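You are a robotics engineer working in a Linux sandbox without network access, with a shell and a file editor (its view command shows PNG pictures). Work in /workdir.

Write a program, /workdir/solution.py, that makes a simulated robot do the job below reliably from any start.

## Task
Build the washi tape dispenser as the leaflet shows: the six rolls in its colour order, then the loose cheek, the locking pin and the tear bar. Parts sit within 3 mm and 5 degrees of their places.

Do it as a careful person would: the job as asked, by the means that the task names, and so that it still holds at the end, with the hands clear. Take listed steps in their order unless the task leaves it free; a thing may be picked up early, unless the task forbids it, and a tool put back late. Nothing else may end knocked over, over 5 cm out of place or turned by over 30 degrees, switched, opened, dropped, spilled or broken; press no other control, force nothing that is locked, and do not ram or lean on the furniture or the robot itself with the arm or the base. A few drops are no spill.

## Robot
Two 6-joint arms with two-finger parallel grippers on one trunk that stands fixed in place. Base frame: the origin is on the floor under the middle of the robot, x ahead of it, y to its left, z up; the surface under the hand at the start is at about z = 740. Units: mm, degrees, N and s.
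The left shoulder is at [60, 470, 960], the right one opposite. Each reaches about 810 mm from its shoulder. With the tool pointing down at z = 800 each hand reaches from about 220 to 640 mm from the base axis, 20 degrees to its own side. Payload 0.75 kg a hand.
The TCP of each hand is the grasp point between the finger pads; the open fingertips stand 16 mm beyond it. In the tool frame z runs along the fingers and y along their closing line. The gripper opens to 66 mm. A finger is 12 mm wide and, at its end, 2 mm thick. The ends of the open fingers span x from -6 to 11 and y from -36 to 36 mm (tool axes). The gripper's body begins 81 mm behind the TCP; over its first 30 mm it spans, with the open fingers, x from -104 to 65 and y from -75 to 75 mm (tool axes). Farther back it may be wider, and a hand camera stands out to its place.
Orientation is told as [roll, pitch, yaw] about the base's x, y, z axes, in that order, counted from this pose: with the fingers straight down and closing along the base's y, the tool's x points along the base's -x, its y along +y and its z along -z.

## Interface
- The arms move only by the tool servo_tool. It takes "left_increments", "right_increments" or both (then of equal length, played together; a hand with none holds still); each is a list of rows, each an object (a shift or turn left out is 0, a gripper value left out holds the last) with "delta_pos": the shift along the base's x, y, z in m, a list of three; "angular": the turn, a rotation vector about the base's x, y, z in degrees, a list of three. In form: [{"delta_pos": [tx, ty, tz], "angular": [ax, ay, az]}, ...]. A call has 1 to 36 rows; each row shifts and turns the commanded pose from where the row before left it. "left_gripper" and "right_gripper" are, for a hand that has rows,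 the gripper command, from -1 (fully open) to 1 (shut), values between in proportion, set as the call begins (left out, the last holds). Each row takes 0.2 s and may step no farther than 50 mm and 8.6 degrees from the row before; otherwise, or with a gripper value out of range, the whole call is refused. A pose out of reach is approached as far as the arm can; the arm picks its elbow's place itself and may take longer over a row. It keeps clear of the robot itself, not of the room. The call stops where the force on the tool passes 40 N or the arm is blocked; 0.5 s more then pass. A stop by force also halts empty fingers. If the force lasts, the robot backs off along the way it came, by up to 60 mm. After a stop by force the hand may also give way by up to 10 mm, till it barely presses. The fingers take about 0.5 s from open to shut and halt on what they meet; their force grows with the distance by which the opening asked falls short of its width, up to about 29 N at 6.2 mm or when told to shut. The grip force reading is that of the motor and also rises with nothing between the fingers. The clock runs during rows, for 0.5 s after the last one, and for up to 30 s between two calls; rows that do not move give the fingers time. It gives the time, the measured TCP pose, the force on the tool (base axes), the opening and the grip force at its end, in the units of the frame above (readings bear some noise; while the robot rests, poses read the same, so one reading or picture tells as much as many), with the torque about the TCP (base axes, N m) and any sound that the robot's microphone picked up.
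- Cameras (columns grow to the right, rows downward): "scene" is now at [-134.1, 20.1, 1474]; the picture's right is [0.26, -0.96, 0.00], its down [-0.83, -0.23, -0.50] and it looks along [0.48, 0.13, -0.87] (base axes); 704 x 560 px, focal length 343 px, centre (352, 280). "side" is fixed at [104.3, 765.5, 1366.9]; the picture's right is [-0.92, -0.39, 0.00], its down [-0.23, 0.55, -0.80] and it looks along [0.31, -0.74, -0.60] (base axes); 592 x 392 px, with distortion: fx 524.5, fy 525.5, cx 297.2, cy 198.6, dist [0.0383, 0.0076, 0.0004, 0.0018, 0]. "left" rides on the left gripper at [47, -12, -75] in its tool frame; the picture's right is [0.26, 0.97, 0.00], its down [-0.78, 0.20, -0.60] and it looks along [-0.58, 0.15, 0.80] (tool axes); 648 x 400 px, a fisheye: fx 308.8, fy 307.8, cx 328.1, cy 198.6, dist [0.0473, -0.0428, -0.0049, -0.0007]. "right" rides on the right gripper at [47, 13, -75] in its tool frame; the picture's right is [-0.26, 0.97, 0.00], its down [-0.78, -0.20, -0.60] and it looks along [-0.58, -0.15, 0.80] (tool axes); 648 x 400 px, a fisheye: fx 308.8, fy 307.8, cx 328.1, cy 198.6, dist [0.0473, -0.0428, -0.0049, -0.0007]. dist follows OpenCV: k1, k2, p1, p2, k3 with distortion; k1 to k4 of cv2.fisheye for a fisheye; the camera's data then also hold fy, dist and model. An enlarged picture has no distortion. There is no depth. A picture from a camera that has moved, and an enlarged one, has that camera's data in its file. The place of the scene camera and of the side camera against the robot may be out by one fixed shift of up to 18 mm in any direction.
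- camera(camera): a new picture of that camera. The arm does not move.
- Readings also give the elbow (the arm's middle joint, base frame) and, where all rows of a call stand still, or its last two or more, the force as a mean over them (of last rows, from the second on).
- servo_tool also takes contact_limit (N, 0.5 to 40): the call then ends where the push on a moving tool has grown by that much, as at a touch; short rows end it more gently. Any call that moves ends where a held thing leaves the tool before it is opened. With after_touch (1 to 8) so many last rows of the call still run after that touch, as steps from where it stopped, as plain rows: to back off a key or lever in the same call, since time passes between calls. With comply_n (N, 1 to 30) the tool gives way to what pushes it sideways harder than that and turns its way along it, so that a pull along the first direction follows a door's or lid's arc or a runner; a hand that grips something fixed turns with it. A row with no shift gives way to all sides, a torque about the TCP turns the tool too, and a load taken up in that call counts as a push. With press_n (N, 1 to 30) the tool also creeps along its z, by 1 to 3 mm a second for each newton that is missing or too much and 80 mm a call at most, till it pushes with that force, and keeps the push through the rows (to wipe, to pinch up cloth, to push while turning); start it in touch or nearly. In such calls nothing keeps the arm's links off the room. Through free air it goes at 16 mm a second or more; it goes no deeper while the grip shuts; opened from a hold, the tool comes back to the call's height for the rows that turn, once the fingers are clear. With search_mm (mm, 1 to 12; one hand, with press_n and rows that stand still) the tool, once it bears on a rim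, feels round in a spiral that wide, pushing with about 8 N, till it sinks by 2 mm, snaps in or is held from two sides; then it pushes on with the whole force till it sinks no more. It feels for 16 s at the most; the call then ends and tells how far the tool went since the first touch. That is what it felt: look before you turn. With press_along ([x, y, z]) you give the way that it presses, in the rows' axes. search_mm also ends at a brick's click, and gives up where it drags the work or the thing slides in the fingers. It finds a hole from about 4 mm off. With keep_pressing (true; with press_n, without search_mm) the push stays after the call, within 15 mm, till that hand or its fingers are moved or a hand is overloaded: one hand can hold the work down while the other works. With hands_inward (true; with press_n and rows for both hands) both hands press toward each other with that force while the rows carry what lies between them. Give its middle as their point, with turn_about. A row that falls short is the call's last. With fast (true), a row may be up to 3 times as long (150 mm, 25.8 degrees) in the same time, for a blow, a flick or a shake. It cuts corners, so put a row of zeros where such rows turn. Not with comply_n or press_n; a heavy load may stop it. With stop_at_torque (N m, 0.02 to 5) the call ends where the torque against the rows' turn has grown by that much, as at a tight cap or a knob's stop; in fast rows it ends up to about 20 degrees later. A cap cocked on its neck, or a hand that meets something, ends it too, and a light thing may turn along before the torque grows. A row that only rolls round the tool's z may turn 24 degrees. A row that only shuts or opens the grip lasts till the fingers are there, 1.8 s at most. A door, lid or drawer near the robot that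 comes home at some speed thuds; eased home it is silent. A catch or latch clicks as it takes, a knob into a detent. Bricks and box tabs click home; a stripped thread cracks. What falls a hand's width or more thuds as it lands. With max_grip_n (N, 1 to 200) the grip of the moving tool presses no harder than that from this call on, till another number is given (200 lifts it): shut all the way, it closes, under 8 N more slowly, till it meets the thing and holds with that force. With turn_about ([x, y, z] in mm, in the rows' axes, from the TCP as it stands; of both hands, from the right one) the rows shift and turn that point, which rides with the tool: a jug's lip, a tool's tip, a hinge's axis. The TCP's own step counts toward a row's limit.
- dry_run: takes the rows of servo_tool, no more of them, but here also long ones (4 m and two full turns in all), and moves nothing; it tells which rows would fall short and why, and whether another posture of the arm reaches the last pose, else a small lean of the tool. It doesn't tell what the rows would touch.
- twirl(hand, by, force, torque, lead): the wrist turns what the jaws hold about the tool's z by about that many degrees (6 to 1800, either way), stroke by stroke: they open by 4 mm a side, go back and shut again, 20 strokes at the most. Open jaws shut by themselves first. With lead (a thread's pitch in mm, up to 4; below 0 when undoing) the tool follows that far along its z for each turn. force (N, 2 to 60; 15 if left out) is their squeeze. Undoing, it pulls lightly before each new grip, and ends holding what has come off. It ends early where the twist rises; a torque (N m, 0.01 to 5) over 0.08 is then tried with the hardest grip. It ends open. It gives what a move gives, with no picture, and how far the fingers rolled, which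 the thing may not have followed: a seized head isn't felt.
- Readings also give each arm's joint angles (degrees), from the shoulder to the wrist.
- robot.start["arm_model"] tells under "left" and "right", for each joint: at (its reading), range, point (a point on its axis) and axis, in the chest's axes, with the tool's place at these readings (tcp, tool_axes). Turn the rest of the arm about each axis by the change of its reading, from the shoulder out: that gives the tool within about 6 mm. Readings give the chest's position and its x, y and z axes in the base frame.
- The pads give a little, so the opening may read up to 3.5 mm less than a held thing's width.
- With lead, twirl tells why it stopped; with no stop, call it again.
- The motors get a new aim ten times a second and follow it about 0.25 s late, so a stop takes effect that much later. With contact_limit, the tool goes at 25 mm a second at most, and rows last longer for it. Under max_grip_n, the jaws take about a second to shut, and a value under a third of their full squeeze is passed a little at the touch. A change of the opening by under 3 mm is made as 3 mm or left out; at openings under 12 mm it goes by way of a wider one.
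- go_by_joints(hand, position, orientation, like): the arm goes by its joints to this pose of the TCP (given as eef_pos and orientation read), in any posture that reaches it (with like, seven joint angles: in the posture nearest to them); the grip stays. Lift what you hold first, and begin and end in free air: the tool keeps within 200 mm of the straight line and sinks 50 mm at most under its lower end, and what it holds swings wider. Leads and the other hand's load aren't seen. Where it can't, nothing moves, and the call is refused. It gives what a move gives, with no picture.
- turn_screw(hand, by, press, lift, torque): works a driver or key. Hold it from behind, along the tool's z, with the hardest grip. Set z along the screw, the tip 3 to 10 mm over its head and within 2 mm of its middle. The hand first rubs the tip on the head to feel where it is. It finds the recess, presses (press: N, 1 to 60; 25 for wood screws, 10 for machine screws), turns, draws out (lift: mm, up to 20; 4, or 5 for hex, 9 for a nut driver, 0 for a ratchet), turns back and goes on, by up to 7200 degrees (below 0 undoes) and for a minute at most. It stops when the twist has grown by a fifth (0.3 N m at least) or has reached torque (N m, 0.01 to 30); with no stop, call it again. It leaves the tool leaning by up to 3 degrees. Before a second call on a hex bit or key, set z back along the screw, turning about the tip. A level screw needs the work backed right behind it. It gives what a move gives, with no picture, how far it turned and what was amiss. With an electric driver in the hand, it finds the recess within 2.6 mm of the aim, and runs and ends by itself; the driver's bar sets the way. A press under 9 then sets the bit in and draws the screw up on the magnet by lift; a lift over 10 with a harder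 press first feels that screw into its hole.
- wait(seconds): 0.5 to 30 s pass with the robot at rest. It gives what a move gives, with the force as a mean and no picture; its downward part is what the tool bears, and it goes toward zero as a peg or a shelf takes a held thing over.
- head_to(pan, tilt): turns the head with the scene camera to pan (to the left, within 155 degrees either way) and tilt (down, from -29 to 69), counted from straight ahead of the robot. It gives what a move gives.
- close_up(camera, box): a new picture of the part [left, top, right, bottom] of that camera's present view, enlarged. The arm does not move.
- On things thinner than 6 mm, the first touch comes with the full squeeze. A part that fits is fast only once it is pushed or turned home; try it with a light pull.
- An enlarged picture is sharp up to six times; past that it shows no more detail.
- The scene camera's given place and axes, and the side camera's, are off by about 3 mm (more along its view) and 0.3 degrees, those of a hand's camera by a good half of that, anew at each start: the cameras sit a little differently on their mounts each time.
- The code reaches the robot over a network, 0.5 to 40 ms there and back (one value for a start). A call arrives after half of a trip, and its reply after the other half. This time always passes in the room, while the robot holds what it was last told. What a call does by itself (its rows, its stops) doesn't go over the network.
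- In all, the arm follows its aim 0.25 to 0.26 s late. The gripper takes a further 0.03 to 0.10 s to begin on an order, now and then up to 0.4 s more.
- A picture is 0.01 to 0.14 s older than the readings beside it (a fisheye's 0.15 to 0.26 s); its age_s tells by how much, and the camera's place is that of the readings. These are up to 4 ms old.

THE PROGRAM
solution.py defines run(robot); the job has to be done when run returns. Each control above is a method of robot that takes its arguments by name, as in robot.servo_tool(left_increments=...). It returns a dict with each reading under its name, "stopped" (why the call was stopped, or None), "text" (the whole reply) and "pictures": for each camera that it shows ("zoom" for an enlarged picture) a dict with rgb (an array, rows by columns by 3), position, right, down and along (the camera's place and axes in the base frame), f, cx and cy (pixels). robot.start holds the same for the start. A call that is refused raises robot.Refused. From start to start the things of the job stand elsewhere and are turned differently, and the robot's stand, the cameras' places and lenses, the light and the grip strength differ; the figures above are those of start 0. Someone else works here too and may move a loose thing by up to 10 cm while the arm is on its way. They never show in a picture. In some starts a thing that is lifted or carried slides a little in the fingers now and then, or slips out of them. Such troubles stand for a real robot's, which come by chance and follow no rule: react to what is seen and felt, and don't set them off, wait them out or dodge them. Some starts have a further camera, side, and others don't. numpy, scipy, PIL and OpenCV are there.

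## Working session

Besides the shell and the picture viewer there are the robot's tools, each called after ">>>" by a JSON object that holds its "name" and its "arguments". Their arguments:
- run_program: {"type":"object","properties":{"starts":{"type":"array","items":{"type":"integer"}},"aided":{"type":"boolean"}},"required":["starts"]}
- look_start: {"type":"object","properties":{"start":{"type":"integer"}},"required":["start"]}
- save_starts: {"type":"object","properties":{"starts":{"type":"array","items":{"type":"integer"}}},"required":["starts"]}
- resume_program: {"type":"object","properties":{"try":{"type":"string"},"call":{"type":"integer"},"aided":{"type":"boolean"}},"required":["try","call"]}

Start 0 reads:
t: 0.0
left_eef_pos: [372.1, 191.8, 1024.1]
left_orientation: [0.4, 0.4, 0.0]
left_ft_force: [0.2, -0.2, -0.2]
left_torque: [-0.01, 0.02, -0.03]
left_gripper_width: 66.0
left_grip_force: 0.1
left_joint angles: [41.7, 12.0, 0.0, 81.3, 0.0, 87.3, 41.7]
left_elbow: [150.1, 390.0, 1241.1]
right_eef_pos: [327.9, -133.4, 1015.0]
right_orientation: [-0.6, 0.3, 0.0]
right_ft_force: [-0.1, -0.5, -0.3]
right_torque: [0.0, 0.0, 0.02]
right_gripper_width: 66.0
right_grip_force: 0.0
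right_joint angles: [51.5, 14.7, 0.0, 79.2, -0.1, 86.8, 51.5]
right_elbow: [142.9, -365.1, 1235.0]
chest position: [0.0, -0.0, 960.0]
chest axes: [[1.0, 0.0, 0.0], [0.0, 1.0, 0.0], [0.0, 0.0, 1.0]]
head pan, tilt: [15.3, 60.0]
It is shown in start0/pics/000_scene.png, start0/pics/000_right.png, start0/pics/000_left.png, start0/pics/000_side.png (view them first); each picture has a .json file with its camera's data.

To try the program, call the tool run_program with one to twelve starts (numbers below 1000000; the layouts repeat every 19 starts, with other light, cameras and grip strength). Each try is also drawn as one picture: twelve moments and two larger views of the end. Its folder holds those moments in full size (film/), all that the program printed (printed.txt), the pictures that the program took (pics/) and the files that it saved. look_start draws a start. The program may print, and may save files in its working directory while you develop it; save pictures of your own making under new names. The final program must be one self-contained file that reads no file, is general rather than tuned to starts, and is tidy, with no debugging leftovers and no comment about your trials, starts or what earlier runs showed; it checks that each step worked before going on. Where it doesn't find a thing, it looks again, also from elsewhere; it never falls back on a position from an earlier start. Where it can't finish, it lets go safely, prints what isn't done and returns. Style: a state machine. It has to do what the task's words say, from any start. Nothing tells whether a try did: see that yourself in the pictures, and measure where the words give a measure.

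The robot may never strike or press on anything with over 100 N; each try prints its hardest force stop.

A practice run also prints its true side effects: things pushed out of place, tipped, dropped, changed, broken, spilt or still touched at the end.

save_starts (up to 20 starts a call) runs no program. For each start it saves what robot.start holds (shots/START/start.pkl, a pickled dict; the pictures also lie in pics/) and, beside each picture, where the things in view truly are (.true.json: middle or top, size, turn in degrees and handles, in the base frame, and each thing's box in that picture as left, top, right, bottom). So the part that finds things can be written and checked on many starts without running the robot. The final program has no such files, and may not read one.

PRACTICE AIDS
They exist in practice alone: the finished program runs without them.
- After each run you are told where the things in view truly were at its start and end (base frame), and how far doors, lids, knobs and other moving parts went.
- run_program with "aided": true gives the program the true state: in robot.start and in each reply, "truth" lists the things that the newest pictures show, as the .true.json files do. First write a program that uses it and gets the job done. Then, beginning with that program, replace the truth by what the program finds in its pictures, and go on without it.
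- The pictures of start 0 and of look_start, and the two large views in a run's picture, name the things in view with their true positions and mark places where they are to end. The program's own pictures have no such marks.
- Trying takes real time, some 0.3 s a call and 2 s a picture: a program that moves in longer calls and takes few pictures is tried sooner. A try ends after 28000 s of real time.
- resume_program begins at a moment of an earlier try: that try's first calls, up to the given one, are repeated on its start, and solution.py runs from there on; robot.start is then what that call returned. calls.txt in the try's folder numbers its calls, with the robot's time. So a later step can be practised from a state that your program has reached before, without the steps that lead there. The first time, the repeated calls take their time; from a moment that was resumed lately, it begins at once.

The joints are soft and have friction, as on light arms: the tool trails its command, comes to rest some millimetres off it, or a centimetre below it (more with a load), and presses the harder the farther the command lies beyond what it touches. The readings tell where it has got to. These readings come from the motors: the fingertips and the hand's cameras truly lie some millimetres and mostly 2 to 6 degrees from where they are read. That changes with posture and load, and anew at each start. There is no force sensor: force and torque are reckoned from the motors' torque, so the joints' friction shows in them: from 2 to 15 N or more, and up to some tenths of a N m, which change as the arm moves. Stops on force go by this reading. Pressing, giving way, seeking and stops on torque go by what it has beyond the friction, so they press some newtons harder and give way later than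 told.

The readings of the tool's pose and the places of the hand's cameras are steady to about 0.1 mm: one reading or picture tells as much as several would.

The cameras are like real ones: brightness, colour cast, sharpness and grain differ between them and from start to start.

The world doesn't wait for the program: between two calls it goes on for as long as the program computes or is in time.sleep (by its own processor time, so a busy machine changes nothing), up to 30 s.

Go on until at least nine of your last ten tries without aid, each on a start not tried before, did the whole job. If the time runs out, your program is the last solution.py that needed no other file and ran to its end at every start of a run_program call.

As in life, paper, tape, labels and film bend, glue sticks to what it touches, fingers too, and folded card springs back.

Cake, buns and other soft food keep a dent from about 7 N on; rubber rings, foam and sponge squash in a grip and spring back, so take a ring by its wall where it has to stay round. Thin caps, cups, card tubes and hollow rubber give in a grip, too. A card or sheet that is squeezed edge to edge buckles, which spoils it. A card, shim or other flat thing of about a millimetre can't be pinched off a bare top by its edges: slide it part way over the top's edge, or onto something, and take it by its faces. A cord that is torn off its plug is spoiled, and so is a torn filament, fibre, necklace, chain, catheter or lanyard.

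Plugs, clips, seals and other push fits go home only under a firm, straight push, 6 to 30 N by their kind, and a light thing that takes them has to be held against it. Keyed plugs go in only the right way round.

```bash
cd /workdir; ls -laR . | head -60; cat start0/pics/*.json; nproc; free -g; python3 -V
```

```text
.:
total 16
drwxr-xr-x  4 agent agent 4096 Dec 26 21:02 .
drwxr-xr-x 22 root  root  4096 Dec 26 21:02 ..
drwxr-xr-x  2 agent agent 4096 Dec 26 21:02 pics
drwxr-xr-x  3 agent agent 4096 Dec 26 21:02 start0

./pics:
total 8
drwxr-xr-x 2 agent agent 4096 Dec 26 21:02 .
drwxr-xr-x 4 agent agent 4096 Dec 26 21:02 ..

./start0:
total 12
drwxr-xr-x 3 agent agent 4096 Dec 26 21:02 .
drwxr-xr-x 4 agent agent 4096 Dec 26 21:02 ..
drwxr-xr-x 2 agent agent 4096 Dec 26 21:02 pics

./start0/pics:
total 1504
drwxr-xr-x 2 agent agent   4096 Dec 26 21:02 .
drwxr-xr-x 3 agent agent   4096 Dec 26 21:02 ..
-rw-r--r-- 1 agent agent    274 Jan  1  1970 000_left.json
-rw-r--r-- 1 agent agent 381538 Jan  1  1970 000_left.png
-rw-r--r-- 1 agent agent    276 Jan  1  1970 000_right.json
-rw-r--r-- 1 agent agent 304748 Jan  1  1970 000_right.png
-rw-r--r-- 1 agent agent    195 Jan  1  1970 000_scene.json
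-rw-r--r-- 1 agent agent 511300 Jan  1  1970 000_scene.png
-rw-r--r-- 1 agent agent    274 Jan  1  1970 000_side.json
-rw-r--r-- 1 agent agent 308264 Jan  1  1970 000_side.png
{"position": [325.0, 178.1, 1099.6], "right": [-0.2571, 0.9663, 0.0085], "down": [0.7791, 0.2021, 0.5935], "along": [0.5718, 0.1591, -0.8048], "f": 308.8, "cx": 328.1, "cy": 198.6, "fy": 307.8, "dist": [0.0473, -0.0428, -0.0049, -0.0007], "model": "fisheye", "age_s": 0.211}{"position": [281.1, -119.2, 1090.2], "right": [0.2548, 0.9669, -0.0125], "down": [0.779, -0.1976, 0.5951], "along": [0.5729, -0.1614, -0.8036], "f": 308.8, "cx": 328.1, "cy": 198.6, "fy": 307.8, "dist": [0.0473, -0.0428, -0.0049, -0.0007], "model": "fisheye", "age_s": 0.228}{"position": [-134.1, 20.1, 1474.0], "right": [0.2647, -0.9643, 0.0], "down": [-0.835, -0.2292, -0.5003], "along": [0.4824, 0.1324, -0.8659], "f": 343.3, "cx": 352.0, "cy": 280.0, "age_s": 0.044}{"position": [104.3, 765.5, 1366.9], "right": [-0.9214, -0.3886, 0.0], "down": [-0.2329, 0.5522, -0.8006], "along": [0.3111, -0.7376, -0.5993], "f": 524.5, "cx": 297.2, "cy": 198.6, "fy": 525.5, "dist": [0.0383, 0.0076, 0.0004, 0.0018, 0], "model": "radial", "age_s": 0.046}2
               total        used        free      shared  buff/cache   available
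Mem:               3           0           3           0           0           3
Swap:              0           0           0
Python 3.13.15
```

View /workdir/start0/pics/000_scene.png

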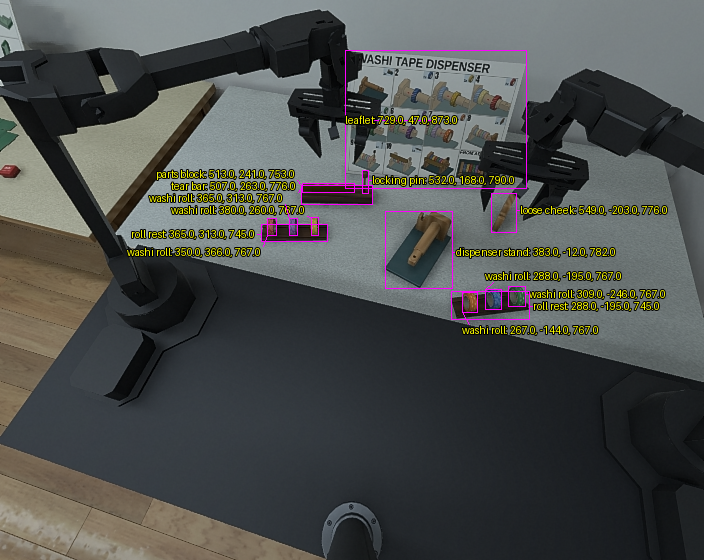

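View /workdir/start0/pics/000_right.png

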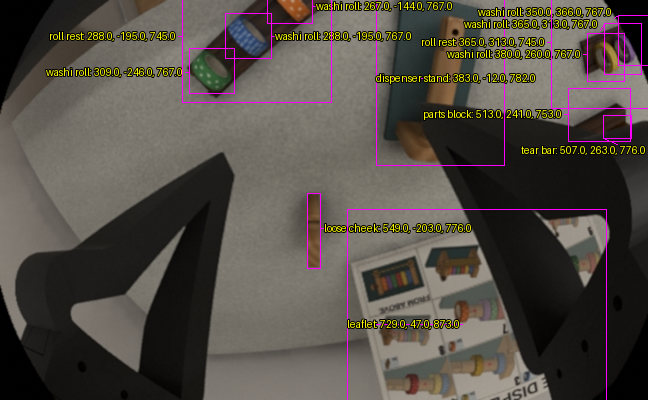

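View /workdir/start0/pics/000_left.png

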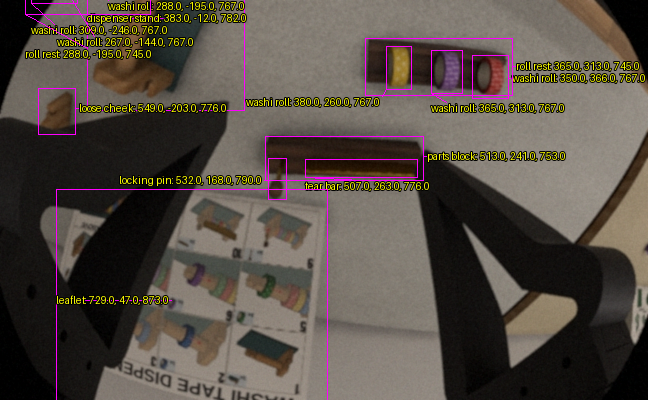

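View /workdir/start0/pics/000_side.png

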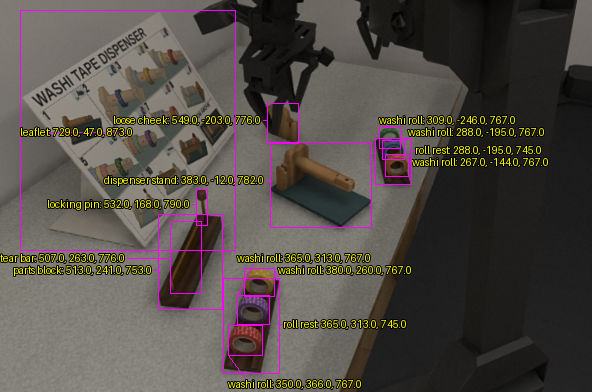

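>>> {"name": "save_starts", "arguments": {"starts": [0,1,2,3,4,5,6,7,8,9,10,11,12,13,14,15,16,17,18]}}

```text
shots/0: start.pkl, pics/000_scene.true.json, pics/000_right.true.json, pics/000_left.true.json, pics/000_side.true.json
shots/1: start.pkl, pics/000_scene.true.json, pics/000_right.true.json, pics/000_left.true.json, pics/000_side.true.json
shots/2: start.pkl, pics/000_scene.true.json, pics/000_right.true.json, pics/000_left.true.json, pics/000_side.true.json
shots/3: start.pkl, pics/000_scene.true.json, pics/000_right.true.json, pics/000_left.true.json, pics/000_side.true.json
shots/4: start.pkl, pics/000_scene.true.json, pics/000_right.true.json, pics/000_left.true.json, pics/000_side.true.json
shots/5: start.pkl, pics/000_scene.true.json, pics/000_right.true.json, pics/000_left.true.json, pics/000_side.true.json
shots/6: start.pkl, pics/000_scene.true.json, pics/000_right.true.json, pics/000_left.true.json, pics/000_side.true.json
shots/7: start.pkl, pics/000_scene.true.json, pics/000_right.true.json, pics/000_left.true.json, pics/000_side.true.json
shots/8: start.pkl, pics/000_scene.true.json, pics/000_right.true.json, pics/000_left.true.json, pics/000_side.true.json
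shots/9: start.pkl, pics/000_scene.true.json, pics/000_right.true.json, pics/000_left.true.json, pics/000_side.true.json
shots/10: start.pkl, pics/000_scene.true.json, pics/000_right.true.json, pics/000_left.true.json, pics/000_side.true.json
shots/11: start.pkl, pics/000_scene.true.json, pics/000_right.true.json, pics/000_left.true.json, pics/000_side.true.json
shots/12: start.pkl, pics/000_scene.true.json, pics/000_right.true.json, pics/000_left.true.json, pics/000_side.true.json
shots/13: start.pkl, pics/000_scene.true.json, pics/000_right.true.json, pics/000_left.true.json, pics/000_side.true.json
shots/14: start.pkl, pics/000_scene.true.json, pics/000_right.true.json, pics/000_left.true.json, pics/000_side.true.json
shots/15: start.pkl, pics/000_scene.true.json, pics/000_right.true.json, pics/000_left.true.json, pics/000_side.true.json
shots/16: start.pkl, pics/000_scene.true.json, pics/000_right.true.json, pics/000_left.true.json, pics/000_side.true.json
shots/17: start.pkl, pics/000_scene.true.json, pics/000_right.true.json, pics/000_left.true.json, pics/000_side.true.json
shots/18: start.pkl, pics/000_scene.true.json, pics/000_right.true.json, pics/000_left.true.json, pics/000_side.true.json
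```

```bash
cd /workdir; ls shots/0 shots/0/pics; cat shots/0/pics/000_scene.true.json; echo; python3 -c "
import pickle
s=pickle.load(open('shots/0/start.pkl','rb'))
for k,v in s.items():
    if k=='pictures':
        for c,p in v.items(): print(c,{a:(b if a!='rgb' else b.shape) for a,b in p.items()})
    else: print(k,':',v)
"; pip list 2>/dev/null
```

```text
shots/0:
pics
start.pkl

shots/0/pics:
000_left.json
000_left.png
000_left.true.json
000_right.json
000_right.png
000_right.true.json
000_scene.json
000_scene.png
000_scene.true.json
000_side.json
000_side.png
000_side.true.json
{"time_s": 0.0, "things": [{"name": "dispenser stand", "centre": [383.0, -12.0, 782.0], "size": [175.0, 98.0, 84.0], "yaw": 162.0, "tilt": 0, "foot_top_z": [740.0, 824.0], "box": [385, 211, 452, 288]}, {"name": "washi roll", "centre": [288.0, -195.0, 767.0], "size": [44.0, 44.0, 15.0], "yaw": -67.0, "tilt": 90, "foot_top_z": [745.0, 789.0], "box": [485, 289, 501, 309]}, {"name": "washi roll", "centre": [380.0, 260.0, 767.0], "size": [44.0, 44.0, 15.0], "yaw": -74.0, "tilt": 90, "foot_top_z": [745.0, 789.0], "box": [311, 217, 318, 235]}, {"name": "washi roll", "centre": [350.0, 366.0, 767.0], "size": [44.0, 44.0, 15.0], "yaw": -74.0, "tilt": 90, "foot_top_z": [745.0, 789.0], "box": [267, 218, 276, 235]}, {"name": "washi roll", "centre": [309.0, -246.0, 767.0], "size": [44.0, 44.0, 15.0], "yaw": -67.0, "tilt": 90, "foot_top_z": [745.0, 789.0], "box": [508, 286, 525, 306]}, {"name": "washi roll", "centre": [365.0, 313.0, 767.0], "size": [44.0, 44.0, 15.0], "yaw": -74.0, "tilt": 90, "foot_top_z": [745.0, 789.0], "box": [289, 218, 297, 235]}, {"name": "washi roll", "centre": [267.0, -144.0, 767.0], "size": [44.0, 44.0, 15.0], "yaw": -67.0, "tilt": 90, "foot_top_z": [745.0, 789.0], "box": [462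, 292, 477, 312]}, {"name": "loose cheek", "centre": [549.0, -203.0, 776.0], "size": [16.0, 80.0, 72.0], "yaw": -105.0, "tilt": 0, "foot_top_z": [740.0, 812.0], "box": [491, 193, 516, 232]}, {"name": "locking pin", "centre": [532.0, 168.0, 790.0], "size": [16.0, 16.0, 92.0], "yaw": -76.0, "tilt": 0, "foot_top_z": [744.0, 836.0], "box": [362, 170, 368, 193]}, {"name": "tear bar", "centre": [507.0, 263.0, 776.0], "size": [138.0, 4.0, 32.0], "yaw": -76.0, "tilt": 0, "foot_top_z": [760.0, 792.0], "box": [302, 183, 354, 192]}, {"name": "roll rest", "centre": [288.0, -195.0, 745.0], "size": [170.0, 52.0, 10.0], "yaw": -67.0, "tilt": 0, "foot_top_z": [740.0, 749.0], "box": [451, 291, 529, 319]}, {"name": "roll rest", "centre": [365.0, 313.0, 745.0], "size": [170.0, 52.0, 10.0], "yaw": -74.0, "tilt": 0, "foot_top_z": [740.0, 749.0], "box": [261, 224, 327, 241]}, {"name": "parts block", "centre": [513.0, 241.0, 753.0], "size": [195.0, 44.0, 26.0], "yaw": -76.0, "tilt": 0, "foot_top_z": [740.0, 766.0], "box": [301, 185, 372, 204]}, {"name": "leaflet", "centre": [729.0, 47.0, 873.0], "size": [420.0, 193.0, 265.0], "yaw": -83.0, "tilt": 0, "foot_top_z": [740.0, 1005.0], "box": [345, 50, 526, 188]}]}
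stopped : None
text : t: 0.0
left_eef_pos: [372.1, 191.8, 1024.1]
left_orientation: [0.4, 0.4, 0.0]
left_ft_force: [0.2, -0.2, -0.2]
left_torque: [-0.01, 0.02, -0.03]
left_gripper_width: 66.0
left_grip_force: 0.1
left_joint angles: [41.7, 12.0, 0.0, 81.3, 0.0, 87.3, 41.7]
left_elbow: [150.1, 390.0, 1241.1]
right_eef_pos: [327.9, -133.4, 1015.0]
right_orientation: [-0.6, 0.3, 0.0]
right_ft_force: [-0.1, -0.5, -0.3]
right_torque: [0.0, 0.0, 0.02]
right_gripper_width: 66.0
right_grip_force: 0.0
right_joint angles: [51.5, 14.7, 0.0, 79.2, -0.1, 86.8, 51.5]
right_elbow: [142.9, -365.1, 1235.0]
chest position: [0.0, -0.0, 960.0]
chest axes: [[1.0, 0.0, 0.0], [0.0, 1.0, 0.0], [0.0, 0.0, 1.0]]
head pan, tilt: [15.3, 60.0]
t : 0.0
left_eef_pos : [372.1, 191.8, 1024.1]
left_orientation : [0.4, 0.4, 0.0]
left_ft_force : [0.2, -0.2, -0.2]
left_torque : [-0.01, 0.02, -0.03]
left_gripper_width : 66.0
left_grip_force : 0.1
left_joint angles : [41.7, 12.0, 0.0, 81.3, 0.0, 87.3, 41.7]
left_elbow : [150.1, 390.0, 1241.1]
right_eef_pos : [327.9, -133.4, 1015.0]
right_orientation : [-0.6, 0.3, 0.0]
right_ft_force : [-0.1, -0.5, -0.3]
right_torque : [0.0, 0.0, 0.02]
right_gripper_width : 66.0
right_grip_force : 0.0
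right_joint angles : [51.5, 14.7, 0.0, 79.2, -0.1, 86.8, 51.5]
right_elbow : [142.9, -365.1, 1235.0]
chest position : [0.0, -0.0, 960.0]
chest axes : [[1.0, 0.0, 0.0], [0.0, 1.0, 0.0], [0.0, 0.0, 1.0]]
head pan, tilt : [15.3, 60.0]
scene {'position': array([-134.1,   20.1, 1474. ]), 'right': array([ 0.2647, -0.9643,  0.    ]), 'down': array([-0.835 , -0.2292, -0.5003]), 'along': array([ 0.4824,  0.1324, -0.8659]), 'f': 343.3, 'cx': 352.0, 'cy': 280.0, 'age_s': 0.044, 'rgb': (560, 704, 3)}
right {'position': array([ 281.1, -119.2, 1090.2]), 'right': array([ 0.2548,  0.9669, -0.0125]), 'down': array([ 0.779 , -0.1976,  0.5951]), 'along': array([ 0.5729, -0.1614, -0.8036]), 'f': 308.8, 'cx': 328.1, 'cy': 198.6, 'fy': 307.8, 'dist': array([ 0.0473, -0.0428, -0.0049, -0.0007]), 'model': 'fisheye', 'age_s': 0.228, 'rgb': (400, 648, 3)}
left {'position': array([ 325. ,  178.1, 1099.6]), 'right': array([-0.2571,  0.9663,  0.0085]), 'down': array([0.7791, 0.2021, 0.5935]), 'along': array([ 0.5718,  0.1591, -0.8048]), 'f': 308.8, 'cx': 328.1, 'cy': 198.6, 'fy': 307.8, 'dist': array([ 0.0473, -0.0428, -0.0049, -0.0007]), 'model': 'fisheye', 'age_s': 0.211, 'rgb': (400, 648, 3)}
side {'position': array([ 104.3,  765.5, 1366.9]), 'right': array([-0.9214, -0.3886,  0.    ]), 'down': array([-0.2329,  0.5522, -0.8006]), 'along': array([ 0.3111, -0.7376, -0.5993]), 'f': 524.5, 'cx': 297.2, 'cy': 198.6, 'fy': 525.5, 'dist': array([0.0383, 0.0076, 0.0004, 0.0018, 0.    ]), 'model': 'radial', 'age_s': 0.046, 'rgb': (392, 592, 3)}
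arm_model : {'left': {'at': [41.74, 12.03, 0.0, 81.26, -0.04, 87.33, 41.68], 'range': [[-175.0, 175.0], [-104.0, 70.0], [0.0, 0.0], [2.0, 178.0], [-175.0, 175.0], [-105.0, 126.0], [-175.0, 175.0]], 'point': [[60.0, 470.0, -48.0], [60.0, 470.0, 0.0], [60.0, 470.0, 0.0], [150.1, 389.6, 281.0], [299.1, 256.7, 269.5], [373.6, 190.2, 263.8], [372.8, 191.0, 159.1]], 'axis': [[0.0, 0.0, -1.0], [0.6658, 0.7461, 0.0], [0.0, 0.0, 0.0], [0.6658, 0.7461, 0.0], [-0.7449, 0.6647, 0.0573], [0.6658, 0.7461, 0.0006], [0.0076, -0.0076, 0.9999]], 'slides': [False, False, False, False, False, False, False], 'tcp': [372.1, 191.7, 64.1], 'tool_axes': [[-1.0, 0.0004, 0.0068], [0.0004, 1.0, 0.0076], [-0.0068, 0.0076, -0.9999]]}, 'right': {'at': [51.54, 14.66, 0.0, 79.24, -0.11, 86.83, 51.5], 'range': [[-175.0, 175.0], [-104.0, 70.0], [0.0, 0.0], [2.0, 178.0], [-175.0, 175.0], [-105.0, 126.0], [-175.0, 175.0]], 'point': [[60.0, -470.0, -48.1], [60.0, -470.0, 0.0], [60.0, -470.0, 0.0], [143.1, -365.4, 275.2], [267.2, -209.2, 261.5], [329.2, -131.1, 254.7], [328.6, -132.2, 150.0]], 'axis': [[0.0, 0.0, 1.0], [-0.783, 0.622, 0.0], [0.0, 0.0, 0.0], [-0.783, 0.622, 0.0], [0.6205, 0.7812, -0.068], [-0.7831, 0.6219, -0.0019], [-0.0065, -0.0112, -0.9999]], 'slides': [False, False, False, False, False, False, False], 'tcp': [328.0, -133.3, 55.0], 'tool_axes': [[-1.0, 0.0, 0.0057], [-0.0001, 0.9999, -0.0112], [-0.0057, -0.0112, -0.9999]]}}
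```

```bash
cd /workdir; python3 -c "
import json,pickle
for i in range(19):
    s=pickle.load(open(f'shots/{i}/start.pkl','rb'))
    print('---',i,s['left_eef_pos'],s['right_eef_pos'],s['head pan, tilt'],s['pictures']['scene']['position'],s['pictures']['scene']['f'],s['pictures']['left']['f'],s['pictures']['side']['position'], s['arm_model']['left']['point'][1])
    th={}
    for c in ['scene','side','left','right']:
        for t in json.load(open(f'shots/{i}/pics/000_{c}.true.json'))['things']:
            th[(t['name'],tuple(t['centre']))]=t
    for k,t in sorted(th.items()):
        if t['name']!='washi roll' or i<2: print('   ',t['name'],t['centre'],t['size'],t['yaw'],t['tilt'],t['foot_top_z'])
"; python3 -c "
import cv2,scipy,numpy;print(cv2.__version__,scipy.__version__,numpy.__version__)"; python3 -c "import matplotlib" ; python3 -c "import mujoco"; which gcc g++
```

```text
--- 0 [372.1, 191.8, 1024.1] [327.9, -133.4, 1015.0] [15.3, 60.0] [-134.1   20.1 1474. ] 343.3 308.8 [ 104.3  765.5 1366.9] [60.0, 470.0, 0.0]
    dispenser stand [383.0, -12.0, 782.0] [175.0, 98.0, 84.0] 162.0 0 [740.0, 824.0]
    leaflet [729.0, 47.0, 873.0] [420.0, 193.0, 265.0] -83.0 0 [740.0, 1005.0]
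    locking pin [532.0, 168.0, 790.0] [16.0, 16.0, 92.0] -76.0 0 [744.0, 836.0]
    loose cheek [549.0, -203.0, 776.0] [16.0, 80.0, 72.0] -105.0 0 [740.0, 812.0]
    parts block [513.0, 241.0, 753.0] [195.0, 44.0, 26.0] -76.0 0 [740.0, 766.0]
    roll rest [288.0, -195.0, 745.0] [170.0, 52.0, 10.0] -67.0 0 [740.0, 749.0]
    roll rest [365.0, 313.0, 745.0] [170.0, 52.0, 10.0] -74.0 0 [740.0, 749.0]
    tear bar [507.0, 263.0, 776.0] [138.0, 4.0, 32.0] -76.0 0 [760.0, 792.0]
    washi roll [267.0, -144.0, 767.0] [44.0, 44.0, 15.0] -67.0 90 [745.0, 789.0]
    washi roll [288.0, -195.0, 767.0] [44.0, 44.0, 15.0] -67.0 90 [745.0, 789.0]
    washi roll [309.0, -246.0, 767.0] [44.0, 44.0, 15.0] -67.0 90 [745.0, 789.0]
    washi roll [350.0, 366.0, 767.0] [44.0, 44.0, 15.0] -74.0 90 [745.0, 789.0]
    washi roll [365.0, 313.0, 767.0] [44.0, 44.0, 15.0] -74.0 90 [745.0, 789.0]
    washi roll [380.0, 260.0, 767.0] [44.0, 44.0, 15.0] -74.0 90 [745.0, 789.0]
--- 1 [390.7, 296.7, 1071.0] [344.6, -80.1, 970.9] [4.0, 48.0] [-116.4    6.2 1491.5] 317.0 308.8 [ 713.5  476.8 1578.1] [60.0, 470.0, 0.0]
    dispenser stand [354.0, 107.0, 782.0] [175.0, 98.0, 84.0] -93.0 0 [740.0, 824.0]
    leaflet [659.0, 94.0, 873.0] [420.0, 193.0, 265.0] -89.0 0 [740.0, 1005.0]
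    locking pin [384.0, 258.0, 790.0] [16.0, 16.0, 92.0] -117.0 0 [744.0, 836.0]
    loose cheek [472.0, -116.0, 776.0] [16.0, 80.0, 72.0] -80.0 0 [740.0, 812.0]
    parts block [418.0, 325.0, 753.0] [195.0, 44.0, 26.0] -117.0 0 [740.0, 766.0]
    roll rest [275.0, 370.0, 745.0] [170.0, 52.0, 10.0] -62.0 0 [740.0, 749.0]
    roll rest [290.0, -133.0, 745.0] [170.0, 52.0, 10.0] -116.0 0 [740.0, 749.0]
    tear bar [428.0, 345.0, 776.0] [138.0, 4.0, 32.0] -117.0 0 [760.0, 792.0]
    washi roll [249.0, 419.0, 767.0] [44.0, 44.0, 15.0] -62.0 90 [745.0, 789.0]
    washi roll [266.0, -183.0, 767.0] [44.0, 44.0, 15.0] -116.0 90 [745.0, 789.0]
    washi roll [275.0, 370.0, 767.0] [44.0, 44.0, 15.0] -62.0 90 [745.0, 789.0]
    washi roll [290.0, -133.0, 767.0] [44.0, 44.0, 15.0] -116.0 90 [745.0, 789.0]
    washi roll [301.0, 322.0, 767.0] [44.0, 44.0, 15.0] -62.0 90 [745.0, 789.0]
    washi roll [314.0, -84.0, 767.0] [44.0, 44.0, 15.0] -116.0 90 [745.0, 789.0]
--- 2 [331.0, 124.5, 1005.9] [401.3, -185.9, 972.5] [-0.5, 53.6] [-1.2280e+02 -8.0000e-01  1.4829e+03] 334.1 308.8 [-830.2   -4.2 1972.4] [60.0, 470.0, 0.0]
    dispenser stand [496.0, 44.0, 782.0] [175.0, 98.0, 84.0] -81.0 0 [740.0, 824.0]
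    leaflet [603.0, 332.0, 873.0] [420.0, 193.0, 265.0] -30.0 0 [740.0, 1005.0]
    locking pin [448.0, 203.0, 790.0] [16.0, 16.0, 92.0] -42.0 0 [744.0, 836.0]
    loose cheek [647.0, -92.0, 776.0] [16.0, 80.0, 72.0] -49.0 0 [740.0, 812.0]
    parts block [392.0, 254.0, 753.0] [195.0, 44.0, 26.0] -42.0 0 [740.0, 766.0]
    roll rest [293.0, 142.0, 745.0] [170.0, 52.0, 10.0] -14.0 0 [740.0, 749.0]
    roll rest [556.0, -205.0, 745.0] [170.0, 52.0, 10.0] -75.0 0 [740.0, 749.0]
    tear bar [375.0, 269.0, 776.0] [138.0, 4.0, 32.0] -42.0 0 [760.0, 792.0]
--- 3 [345.9, 77.0, 1016.7] [304.5, -181.0, 1075.1] [2.4, 58.9] [-129.8    3.3 1475.5] 333.6 308.8 [-250.8  423.8 1502.2] [60.0, 470.0, 0.0]
    dispenser stand [387.0, -21.0, 782.0] [175.0, 98.0, 84.0] -48.0 0 [740.0, 824.0]
    leaflet [673.0, -35.0, 873.0] [420.0, 193.0, 265.0] -83.0 0 [740.0, 1005.0]
    locking pin [388.0, 171.0, 790.0] [16.0, 16.0, 92.0] -90.0 0 [744.0, 836.0]
    loose cheek [435.0, -264.0, 776.0] [16.0, 80.0, 72.0] -101.0 0 [740.0, 812.0]
    parts block [389.0, 246.0, 753.0] [195.0, 44.0, 26.0] -90.0 0 [740.0, 766.0]
    roll rest [243.0, -319.0, 745.0] [170.0, 52.0, 10.0] -79.0 0 [740.0, 749.0]
    roll rest [258.0, 180.0, 745.0] [170.0, 52.0, 10.0] -82.0 0 [740.0, 749.0]
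    tear bar [389.0, 269.0, 776.0] [138.0, 4.0, 32.0] -90.0 0 [760.0, 792.0]
--- 4 [260.9, 126.8, 1101.8] [265.4, -116.6, 1073.1] [10.2, 42.2] [-111.8   17.2 1501. ] 317.9 308.8 [ 325.7  724.7 1472. ] [60.0, 470.0, 0.0]
    dispenser stand [393.0, 107.0, 782.0] [175.0, 98.0, 84.0] 69.0 0 [740.0, 824.0]
    locking pin [582.0, 164.0, 790.0] [16.0, 16.0, 92.0] -82.0 0 [744.0, 836.0]
    loose cheek [530.0, -145.0, 776.0] [16.0, 80.0, 72.0] -111.0 0 [740.0, 812.0]
    roll rest [379.0, -223.0, 745.0] [170.0, 52.0, 10.0] -71.0 0 [740.0, 749.0]
    tear bar [568.0, 261.0, 776.0] [138.0, 4.0, 32.0] -82.0 0 [760.0, 792.0]
--- 5 [326.7, 136.8, 1034.7] [340.9, -93.4, 971.3] [-1.8, 44.7] [-112.7   -2.9 1496.8] 337.0 308.8 [  32.6  765.5 1370.2] [60.0, 470.0, 0.0]
    dispenser stand [469.0, 38.0, 782.0] [175.0, 98.0, 84.0] -15.0 0 [740.0, 824.0]
    locking pin [631.0, 275.0, 790.0] [16.0, 16.0, 92.0] -90.0 0 [744.0, 836.0]
    loose cheek [578.0, -92.0, 776.0] [16.0, 80.0, 72.0] -97.0 0 [740.0, 812.0]
    roll rest [384.0, 314.0, 745.0] [170.0, 52.0, 10.0] -54.0 0 [740.0, 749.0]
    roll rest [387.0, -257.0, 745.0] [170.0, 52.0, 10.0] -93.0 0 [740.0, 749.0]
    tear bar [630.0, 373.0, 776.0] [138.0, 4.0, 32.0] -90.0 0 [760.0, 792.0]
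--- 6 [305.6, 179.2, 1085.1] [333.2, -120.1, 1012.0] [-6.8, 57.5] [-128.4   -9.4 1477.4] 295.7 308.8 [ 144.7  758.7 1451.2] [60.0, 470.0, 0.0]
    dispenser stand [396.0, 57.0, 782.0] [175.0, 98.0, 84.0] -44.0 0 [740.0, 824.0]
    leaflet [682.0, -40.0, 873.0] [420.0, 193.0, 265.0] -90.0 0 [740.0, 1005.0]
    locking pin [430.0, 251.0, 790.0] [16.0, 16.0, 92.0] -98.0 0 [744.0, 836.0]
    loose cheek [495.0, -201.0, 776.0] [16.0, 80.0, 72.0] -51.0 0 [740.0, 812.0]
    parts block [440.0, 325.0, 753.0] [195.0, 44.0, 26.0] -98.0 0 [740.0, 766.0]
    roll rest [250.0, -263.0, 745.0] [170.0, 52.0, 10.0] -79.0 0 [740.0, 749.0]
    roll rest [315.0, 298.0, 745.0] [170.0, 52.0, 10.0] -109.0 0 [740.0, 749.0]
    tear bar [443.0, 348.0, 776.0] [138.0, 4.0, 32.0] -98.0 0 [760.0, 792.0]
--- 7 [389.2, 152.8, 971.4] [409.3, -235.9, 998.5] [2.0, 45.2] [-113.3    3.3 1495.9] 300.3 308.8 [ 190.7  699.1 1390.1] [60.0, 470.0, 0.0]
    dispenser stand [451.0, 55.0, 782.0] [175.0, 98.0, 84.0] 94.0 0 [740.0, 824.0]
    leaflet [726.0, -55.0, 873.0] [420.0, 193.0, 265.0] -95.0 0 [740.0, 1005.0]
    locking pin [556.0, 155.0, 790.0] [16.0, 16.0, 92.0] -92.0 0 [744.0, 836.0]
    loose cheek [396.0, -111.0, 776.0] [16.0, 80.0, 72.0] -98.0 0 [740.0, 812.0]
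    parts block [558.0, 230.0, 753.0] [195.0, 44.0, 26.0] -92.0 0 [740.0, 766.0]
    roll rest [313.0, 269.0, 745.0] [170.0, 52.0, 10.0] -94.0 0 [740.0, 749.0]
    roll rest [338.0, -257.0, 745.0] [170.0, 52.0, 10.0] -114.0 0 [740.0, 749.0]
    tear bar [559.0, 253.0, 776.0] [138.0, 4.0, 32.0] -92.0 0 [760.0, 792.0]
--- 8 [275.0, 92.3, 1068.5] [329.1, -131.0, 1051.9] [5.4, 56.5] [-126.9    7.6 1478.7] 282.0 308.8 [ 353.1  615.2 1541.2] [60.0, 470.0, 0.0]
    dispenser stand [470.0, 52.0, 782.0] [175.0, 98.0, 84.0] 10.0 0 [740.0, 824.0]
    locking pin [484.0, 171.0, 790.0] [16.0, 16.0, 92.0] -98.0 0 [744.0, 836.0]
    loose cheek [389.0, -179.0, 776.0] [16.0, 80.0, 72.0] -63.0 0 [740.0, 812.0]
    parts block [495.0, 246.0, 753.0] [195.0, 44.0, 26.0] -98.0 0 [740.0, 766.0]
    roll rest [314.0, 303.0, 745.0] [170.0, 52.0, 10.0] -58.0 0 [740.0, 749.0]
    roll rest [383.0, -336.0, 745.0] [170.0, 52.0, 10.0] -108.0 0 [740.0, 749.0]
    tear bar [498.0, 268.0, 776.0] [138.0, 4.0, 32.0] -98.0 0 [760.0, 792.0]
--- 9 [327.8, 134.9, 1043.7] [261.7, -123.5, 1090.9] [-0.4, 60.5] [-1.3210e+02 -5.0000e-01  1.4732e+03] 280.9 308.8 [ 252.8  667.1 1523.3] [60.0, 470.0, 0.0]
    dispenser stand [417.0, 10.0, 782.0] [175.0, 98.0, 84.0] -66.0 0 [740.0, 824.0]
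    locking pin [524.0, 204.0, 790.0] [16.0, 16.0, 92.0] -115.0 0 [744.0, 836.0]
    loose cheek [533.0, -165.0, 776.0] [16.0, 80.0, 72.0] -94.0 0 [740.0, 812.0]
    parts block [556.0, 272.0, 753.0] [195.0, 44.0, 26.0] -115.0 0 [740.0, 766.0]
    roll rest [327.0, -197.0, 745.0] [170.0, 52.0, 10.0] -54.0 0 [740.0, 749.0]
    roll rest [377.0, 316.0, 745.0] [170.0, 52.0, 10.0] -71.0 0 [740.0, 749.0]
    tear bar [565.0, 293.0, 776.0] [138.0, 4.0, 32.0] -115.0 0 [760.0, 792.0]
--- 10 [338.6, 102.8, 971.9] [332.1, -123.9, 1016.8] [8.8, 53.3] [-123.4   13.  1483.4] 273.7 308.8 [ 838.6  735.7 1777.7] [60.0, 470.0, 0.0]
    dispenser stand [466.0, 13.0, 782.0] [175.0, 98.0, 84.0] 94.0 0 [740.0, 824.0]
    leaflet [711.0, 138.0, 873.0] [420.0, 193.0, 265.0] -96.0 0 [740.0, 1005.0]
    locking pin [506.0, 194.0, 790.0] [16.0, 16.0, 92.0] -98.0 0 [744.0, 836.0]
    loose cheek [479.0, -204.0, 776.0] [16.0, 80.0, 72.0] -107.0 0 [740.0, 812.0]
    parts block [516.0, 269.0, 753.0] [195.0, 44.0, 26.0] -98.0 0 [740.0, 766.0]
    roll rest [325.0, 265.0, 745.0] [170.0, 52.0, 10.0] -90.0 0 [740.0, 749.0]
    roll rest [357.0, -252.0, 745.0] [170.0, 52.0, 10.0] -101.0 0 [740.0, 749.0]
    tear bar [520.0, 291.0, 776.0] [138.0, 4.0, 32.0] -98.0 0 [760.0, 792.0]
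--- 11 [384.8, 270.4, 1081.9] [277.6, -83.9, 1057.6] [7.5, 61.9] [-134.8    9.6 1471.5] 308.2 308.8 [ 671.8 -387.1 1529.4] [60.0, 470.0, 0.0]
    dispenser stand [498.0, 59.0, 782.0] [175.0, 98.0, 84.0] -76.0 0 [740.0, 824.0]
    leaflet [723.0, 104.0, 873.0] [420.0, 193.0, 265.0] -92.0 0 [740.0, 1005.0]
    locking pin [517.0, 291.0, 790.0] [16.0, 16.0, 92.0] -76.0 0 [744.0, 836.0]
    loose cheek [372.0, -202.0, 776.0] [16.0, 80.0, 72.0] -124.0 0 [740.0, 812.0]
    parts block [498.0, 364.0, 753.0] [195.0, 44.0, 26.0] -76.0 0 [740.0, 766.0]
    roll rest [256.0, -111.0, 745.0] [170.0, 52.0, 10.0] -114.0 0 [740.0, 749.0]
    roll rest [316.0, 205.0, 745.0] [170.0, 52.0, 10.0] -124.0 0 [740.0, 749.0]
    tear bar [493.0, 386.0, 776.0] [138.0, 4.0, 32.0] -76.0 0 [760.0, 792.0]
--- 12 [337.5, 108.1, 1008.5] [363.4, -205.7, 1030.6] [6.6, 49.3] [-118.2   10.2 1489.5] 320.7 308.8 [ 697.4 -324.8 1615.2] [60.0, 470.0, 0.0]
    dispenser stand [425.0, -1.0, 782.0] [175.0, 98.0, 84.0] 94.0 0 [740.0, 824.0]
    leaflet [690.0, 87.0, 873.0] [420.0, 193.0, 265.0] -99.0 0 [740.0, 1005.0]
    locking pin [477.0, 157.0, 790.0] [16.0, 16.0, 92.0] -99.0 0 [744.0, 836.0]
    loose cheek [557.0, -176.0, 776.0] [16.0, 80.0, 72.0] -99.0 0 [740.0, 812.0]
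    parts block [488.0, 232.0, 753.0] [195.0, 44.0, 26.0] -99.0 0 [740.0, 766.0]
    roll rest [277.0, 265.0, 745.0] [170.0, 52.0, 10.0] -66.0 0 [740.0, 749.0]
    roll rest [314.0, -251.0, 745.0] [170.0, 52.0, 10.0] -94.0 0 [740.0, 749.0]
    tear bar [492.0, 254.0, 776.0] [138.0, 4.0, 32.0] -99.0 0 [760.0, 792.0]
--- 13 [332.5, 120.7, 1009.4] [325.3, -139.2, 1020.7] [-7.2, 41.0] [-109.9  -12.3 1503. ] 344.7 308.8 [ 141.2  674.9 1377.8] [60.0, 470.0, 0.0]
    dispenser stand [475.0, 6.0, 782.0] [175.0, 98.0, 84.0] 145.0 0 [740.0, 824.0]
    locking pin [587.0, 155.0, 790.0] [16.0, 16.0, 92.0] -97.0 0 [744.0, 836.0]
    loose cheek [575.0, -234.0, 776.0] [16.0, 80.0, 72.0] -105.0 0 [740.0, 812.0]
    parts block [595.0, 230.0, 753.0] [195.0, 44.0, 26.0] -97.0 0 [740.0, 766.0]
    roll rest [383.0, 243.0, 745.0] [170.0, 52.0, 10.0] -101.0 0 [740.0, 749.0]
    roll rest [422.0, -269.0, 745.0] [170.0, 52.0, 10.0] -104.0 0 [740.0, 749.0]
    tear bar [598.0, 252.0, 776.0] [138.0, 4.0, 32.0] -97.0 0 [760.0, 792.0]
--- 14 [339.1, 101.4, 1018.3] [320.3, -721.4, 989.6] [0.8, 54.3] [-1.236e+02  1.200e+00  1.482e+03] 360.4 308.8 [ 103.3  727.  1440.1] [60.0, 470.0, 0.0]
    dispenser stand [513.0, 42.0, 782.0] [175.0, 98.0, 84.0] -19.0 0 [740.0, 824.0]
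    locking pin [457.0, 298.0, 790.0] [16.0, 16.0, 92.0] -22.0 0 [744.0, 836.0]
    loose cheek [688.0, -113.0, 776.0] [16.0, 80.0, 72.0] -28.0 0 [740.0, 812.0]
    parts block [387.0, 327.0, 753.0] [195.0, 44.0, 26.0] -22.0 0 [740.0, 766.0]
    roll rest [272.0, 57.0, 745.0] [170.0, 52.0, 10.0] -43.0 0 [740.0, 749.0]
    tear bar [366.0, 335.0, 776.0] [138.0, 4.0, 32.0] -22.0 0 [760.0, 792.0]
--- 15 [311.4, 169.0, 1080.7] [375.1, -185.3, 1011.1] [2.1, 45.1] [-113.1    3.4 1496.2] 281.4 308.8 [ -72.5 -407.9 1540.7] [60.0, 470.0, 0.0]
    dispenser stand [471.0, 49.0, 782.0] [175.0, 98.0, 84.0] -144.0 0 [740.0, 824.0]
    locking pin [497.0, 199.0, 790.0] [16.0, 16.0, 92.0] -86.0 0 [744.0, 836.0]
    loose cheek [481.0, -171.0, 776.0] [16.0, 80.0, 72.0] -72.0 0 [740.0, 812.0]
    parts block [492.0, 275.0, 753.0] [195.0, 44.0, 26.0] -86.0 0 [740.0, 766.0]
    roll rest [294.0, 284.0, 745.0] [170.0, 52.0, 10.0] -76.0 0 [740.0, 749.0]
    roll rest [333.0, -238.0, 745.0] [170.0, 52.0, 10.0] -104.0 0 [740.0, 749.0]
    tear bar [490.0, 297.0, 776.0] [138.0, 4.0, 32.0] -86.0 0 [760.0, 792.0]
--- 16 [345.4, 77.9, 971.8] [363.8, -205.4, 1055.0] [-5.7, 50.0] [-118.8   -8.7 1488.4] 299.8 308.8 [ 666.  -454.3 1585.7] [60.0, 470.0, 0.0]
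    dispenser stand [528.0, -29.0, 782.0] [175.0, 98.0, 84.0] 63.0 0 [740.0, 824.0]
    leaflet [751.0, 40.0, 873.0] [420.0, 193.0, 265.0] -93.0 0 [740.0, 1005.0]
    locking pin [477.0, 238.0, 790.0] [16.0, 16.0, 92.0] -77.0 0 [744.0, 836.0]
    loose cheek [535.0, -258.0, 776.0] [16.0, 80.0, 72.0] -82.0 0 [740.0, 812.0]
    parts block [460.0, 312.0, 753.0] [195.0, 44.0, 26.0] -77.0 0 [740.0, 766.0]
    roll rest [339.0, 238.0, 745.0] [170.0, 52.0, 10.0] -91.0 0 [740.0, 749.0]
    roll rest [411.0, -292.0, 745.0] [170.0, 52.0, 10.0] -94.0 0 [740.0, 749.0]
    tear bar [455.0, 334.0, 776.0] [138.0, 4.0, 32.0] -77.0 0 [760.0, 792.0]
--- 17 [408.1, 307.9, 1034.3] [350.2, -44.0, 970.8] [17.2, 64.5] [-141.    20.4 1468.3] 270.6 308.8 [  42.4 1208.5 1534.5] [60.0, 470.0, 0.0]
    dispenser stand [378.0, 54.0, 782.0] [175.0, 98.0, 84.0] 82.0 0 [740.0, 824.0]
    leaflet [652.0, 166.0, 873.0] [420.0, 193.0, 265.0] -94.0 0 [740.0, 1005.0]
    locking pin [452.0, 333.0, 790.0] [16.0, 16.0, 92.0] -91.0 0 [744.0, 836.0]
    loose cheek [512.0, -142.0, 776.0] [16.0, 80.0, 72.0] -64.0 0 [740.0, 812.0]
    parts block [453.0, 409.0, 753.0] [195.0, 44.0, 26.0] -91.0 0 [740.0, 766.0]
    roll rest [232.0, -125.0, 745.0] [170.0, 52.0, 10.0] -92.0 0 [740.0, 749.0]
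    roll rest [252.0, 353.0, 745.0] [170.0, 52.0, 10.0] -69.0 0 [740.0, 749.0]
    tear bar [453.0, 431.0, 776.0] [138.0, 4.0, 32.0] -91.0 0 [760.0, 792.0]
--- 18 [336.8, 111.4, 1051.0] [302.7, -183.9, 1079.8] [-6.6, 50.7] [-119.9  -10.1 1487.2] 316.8 308.8 [-257.4 -463.8 1367.9] [60.0, 470.0, 0.0]
    dispenser stand [410.0, -4.0, 782.0] [175.0, 98.0, 84.0] 109.0 0 [740.0, 824.0]
    leaflet [706.0, -7.0, 873.0] [420.0, 193.0, 265.0] -100.0 0 [740.0, 1005.0]
    locking pin [529.0, 186.0, 790.0] [16.0, 16.0, 92.0] -72.0 0 [744.0, 836.0]
    loose cheek [505.0, -224.0, 776.0] [16.0, 80.0, 72.0] -85.0 0 [740.0, 812.0]
    parts block [506.0, 258.0, 753.0] [195.0, 44.0, 26.0] -72.0 0 [740.0, 766.0]
    roll rest [284.0, -279.0, 745.0] [170.0, 52.0, 10.0] -108.0 0 [740.0, 749.0]
    roll rest [398.0, 330.0, 745.0] [170.0, 52.0, 10.0] -81.0 0 [740.0, 749.0]
    tear bar [499.0, 279.0, 776.0] [138.0, 4.0, 32.0] -72.0 0 [760.0, 792.0]
4.12.0 1.16.1 2.3.5Traceback (most recent call last):
  File "<string>", line 1, in <module>
    import matplotlib
ModuleNotFoundError: No module named 'matplotlib'
which: no gcc in (/usr/local/sbin:/usr/local/bin:/usr/sbin:/usr/bin:/sbin:/bin)
which: no g++ in (/usr/local/sbin:/usr/local/bin:/usr/sbin:/usr/bin:/sbin:/bin)
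```

```bash
cd /workdir; python3 -c "
from PIL import Image
ims=[Image.open(f'shots/{i}/pics/000_scene.png') for i in range(19)]
print([i.size for i in ims])
for k in range(2):
    W=Image.new('RGB',(704*3,400*3))
    for j in range(9):
        W.paste(ims[k*9+j+1].crop((0,0,704,400)),((j%3)*704,(j//3)*400))
    W.save(f'pics/m{k}.png')
"
```

```text
[(704, 560), (704, 560), (704, 560), (704, 560), (704, 560), (704, 560), (704, 560), (704, 560), (704, 560), (704, 560), (704, 560), (704, 560), (704, 560), (704, 560), (704, 560), (704, 560), (704, 560), (704, 560), (704, 560)]
```

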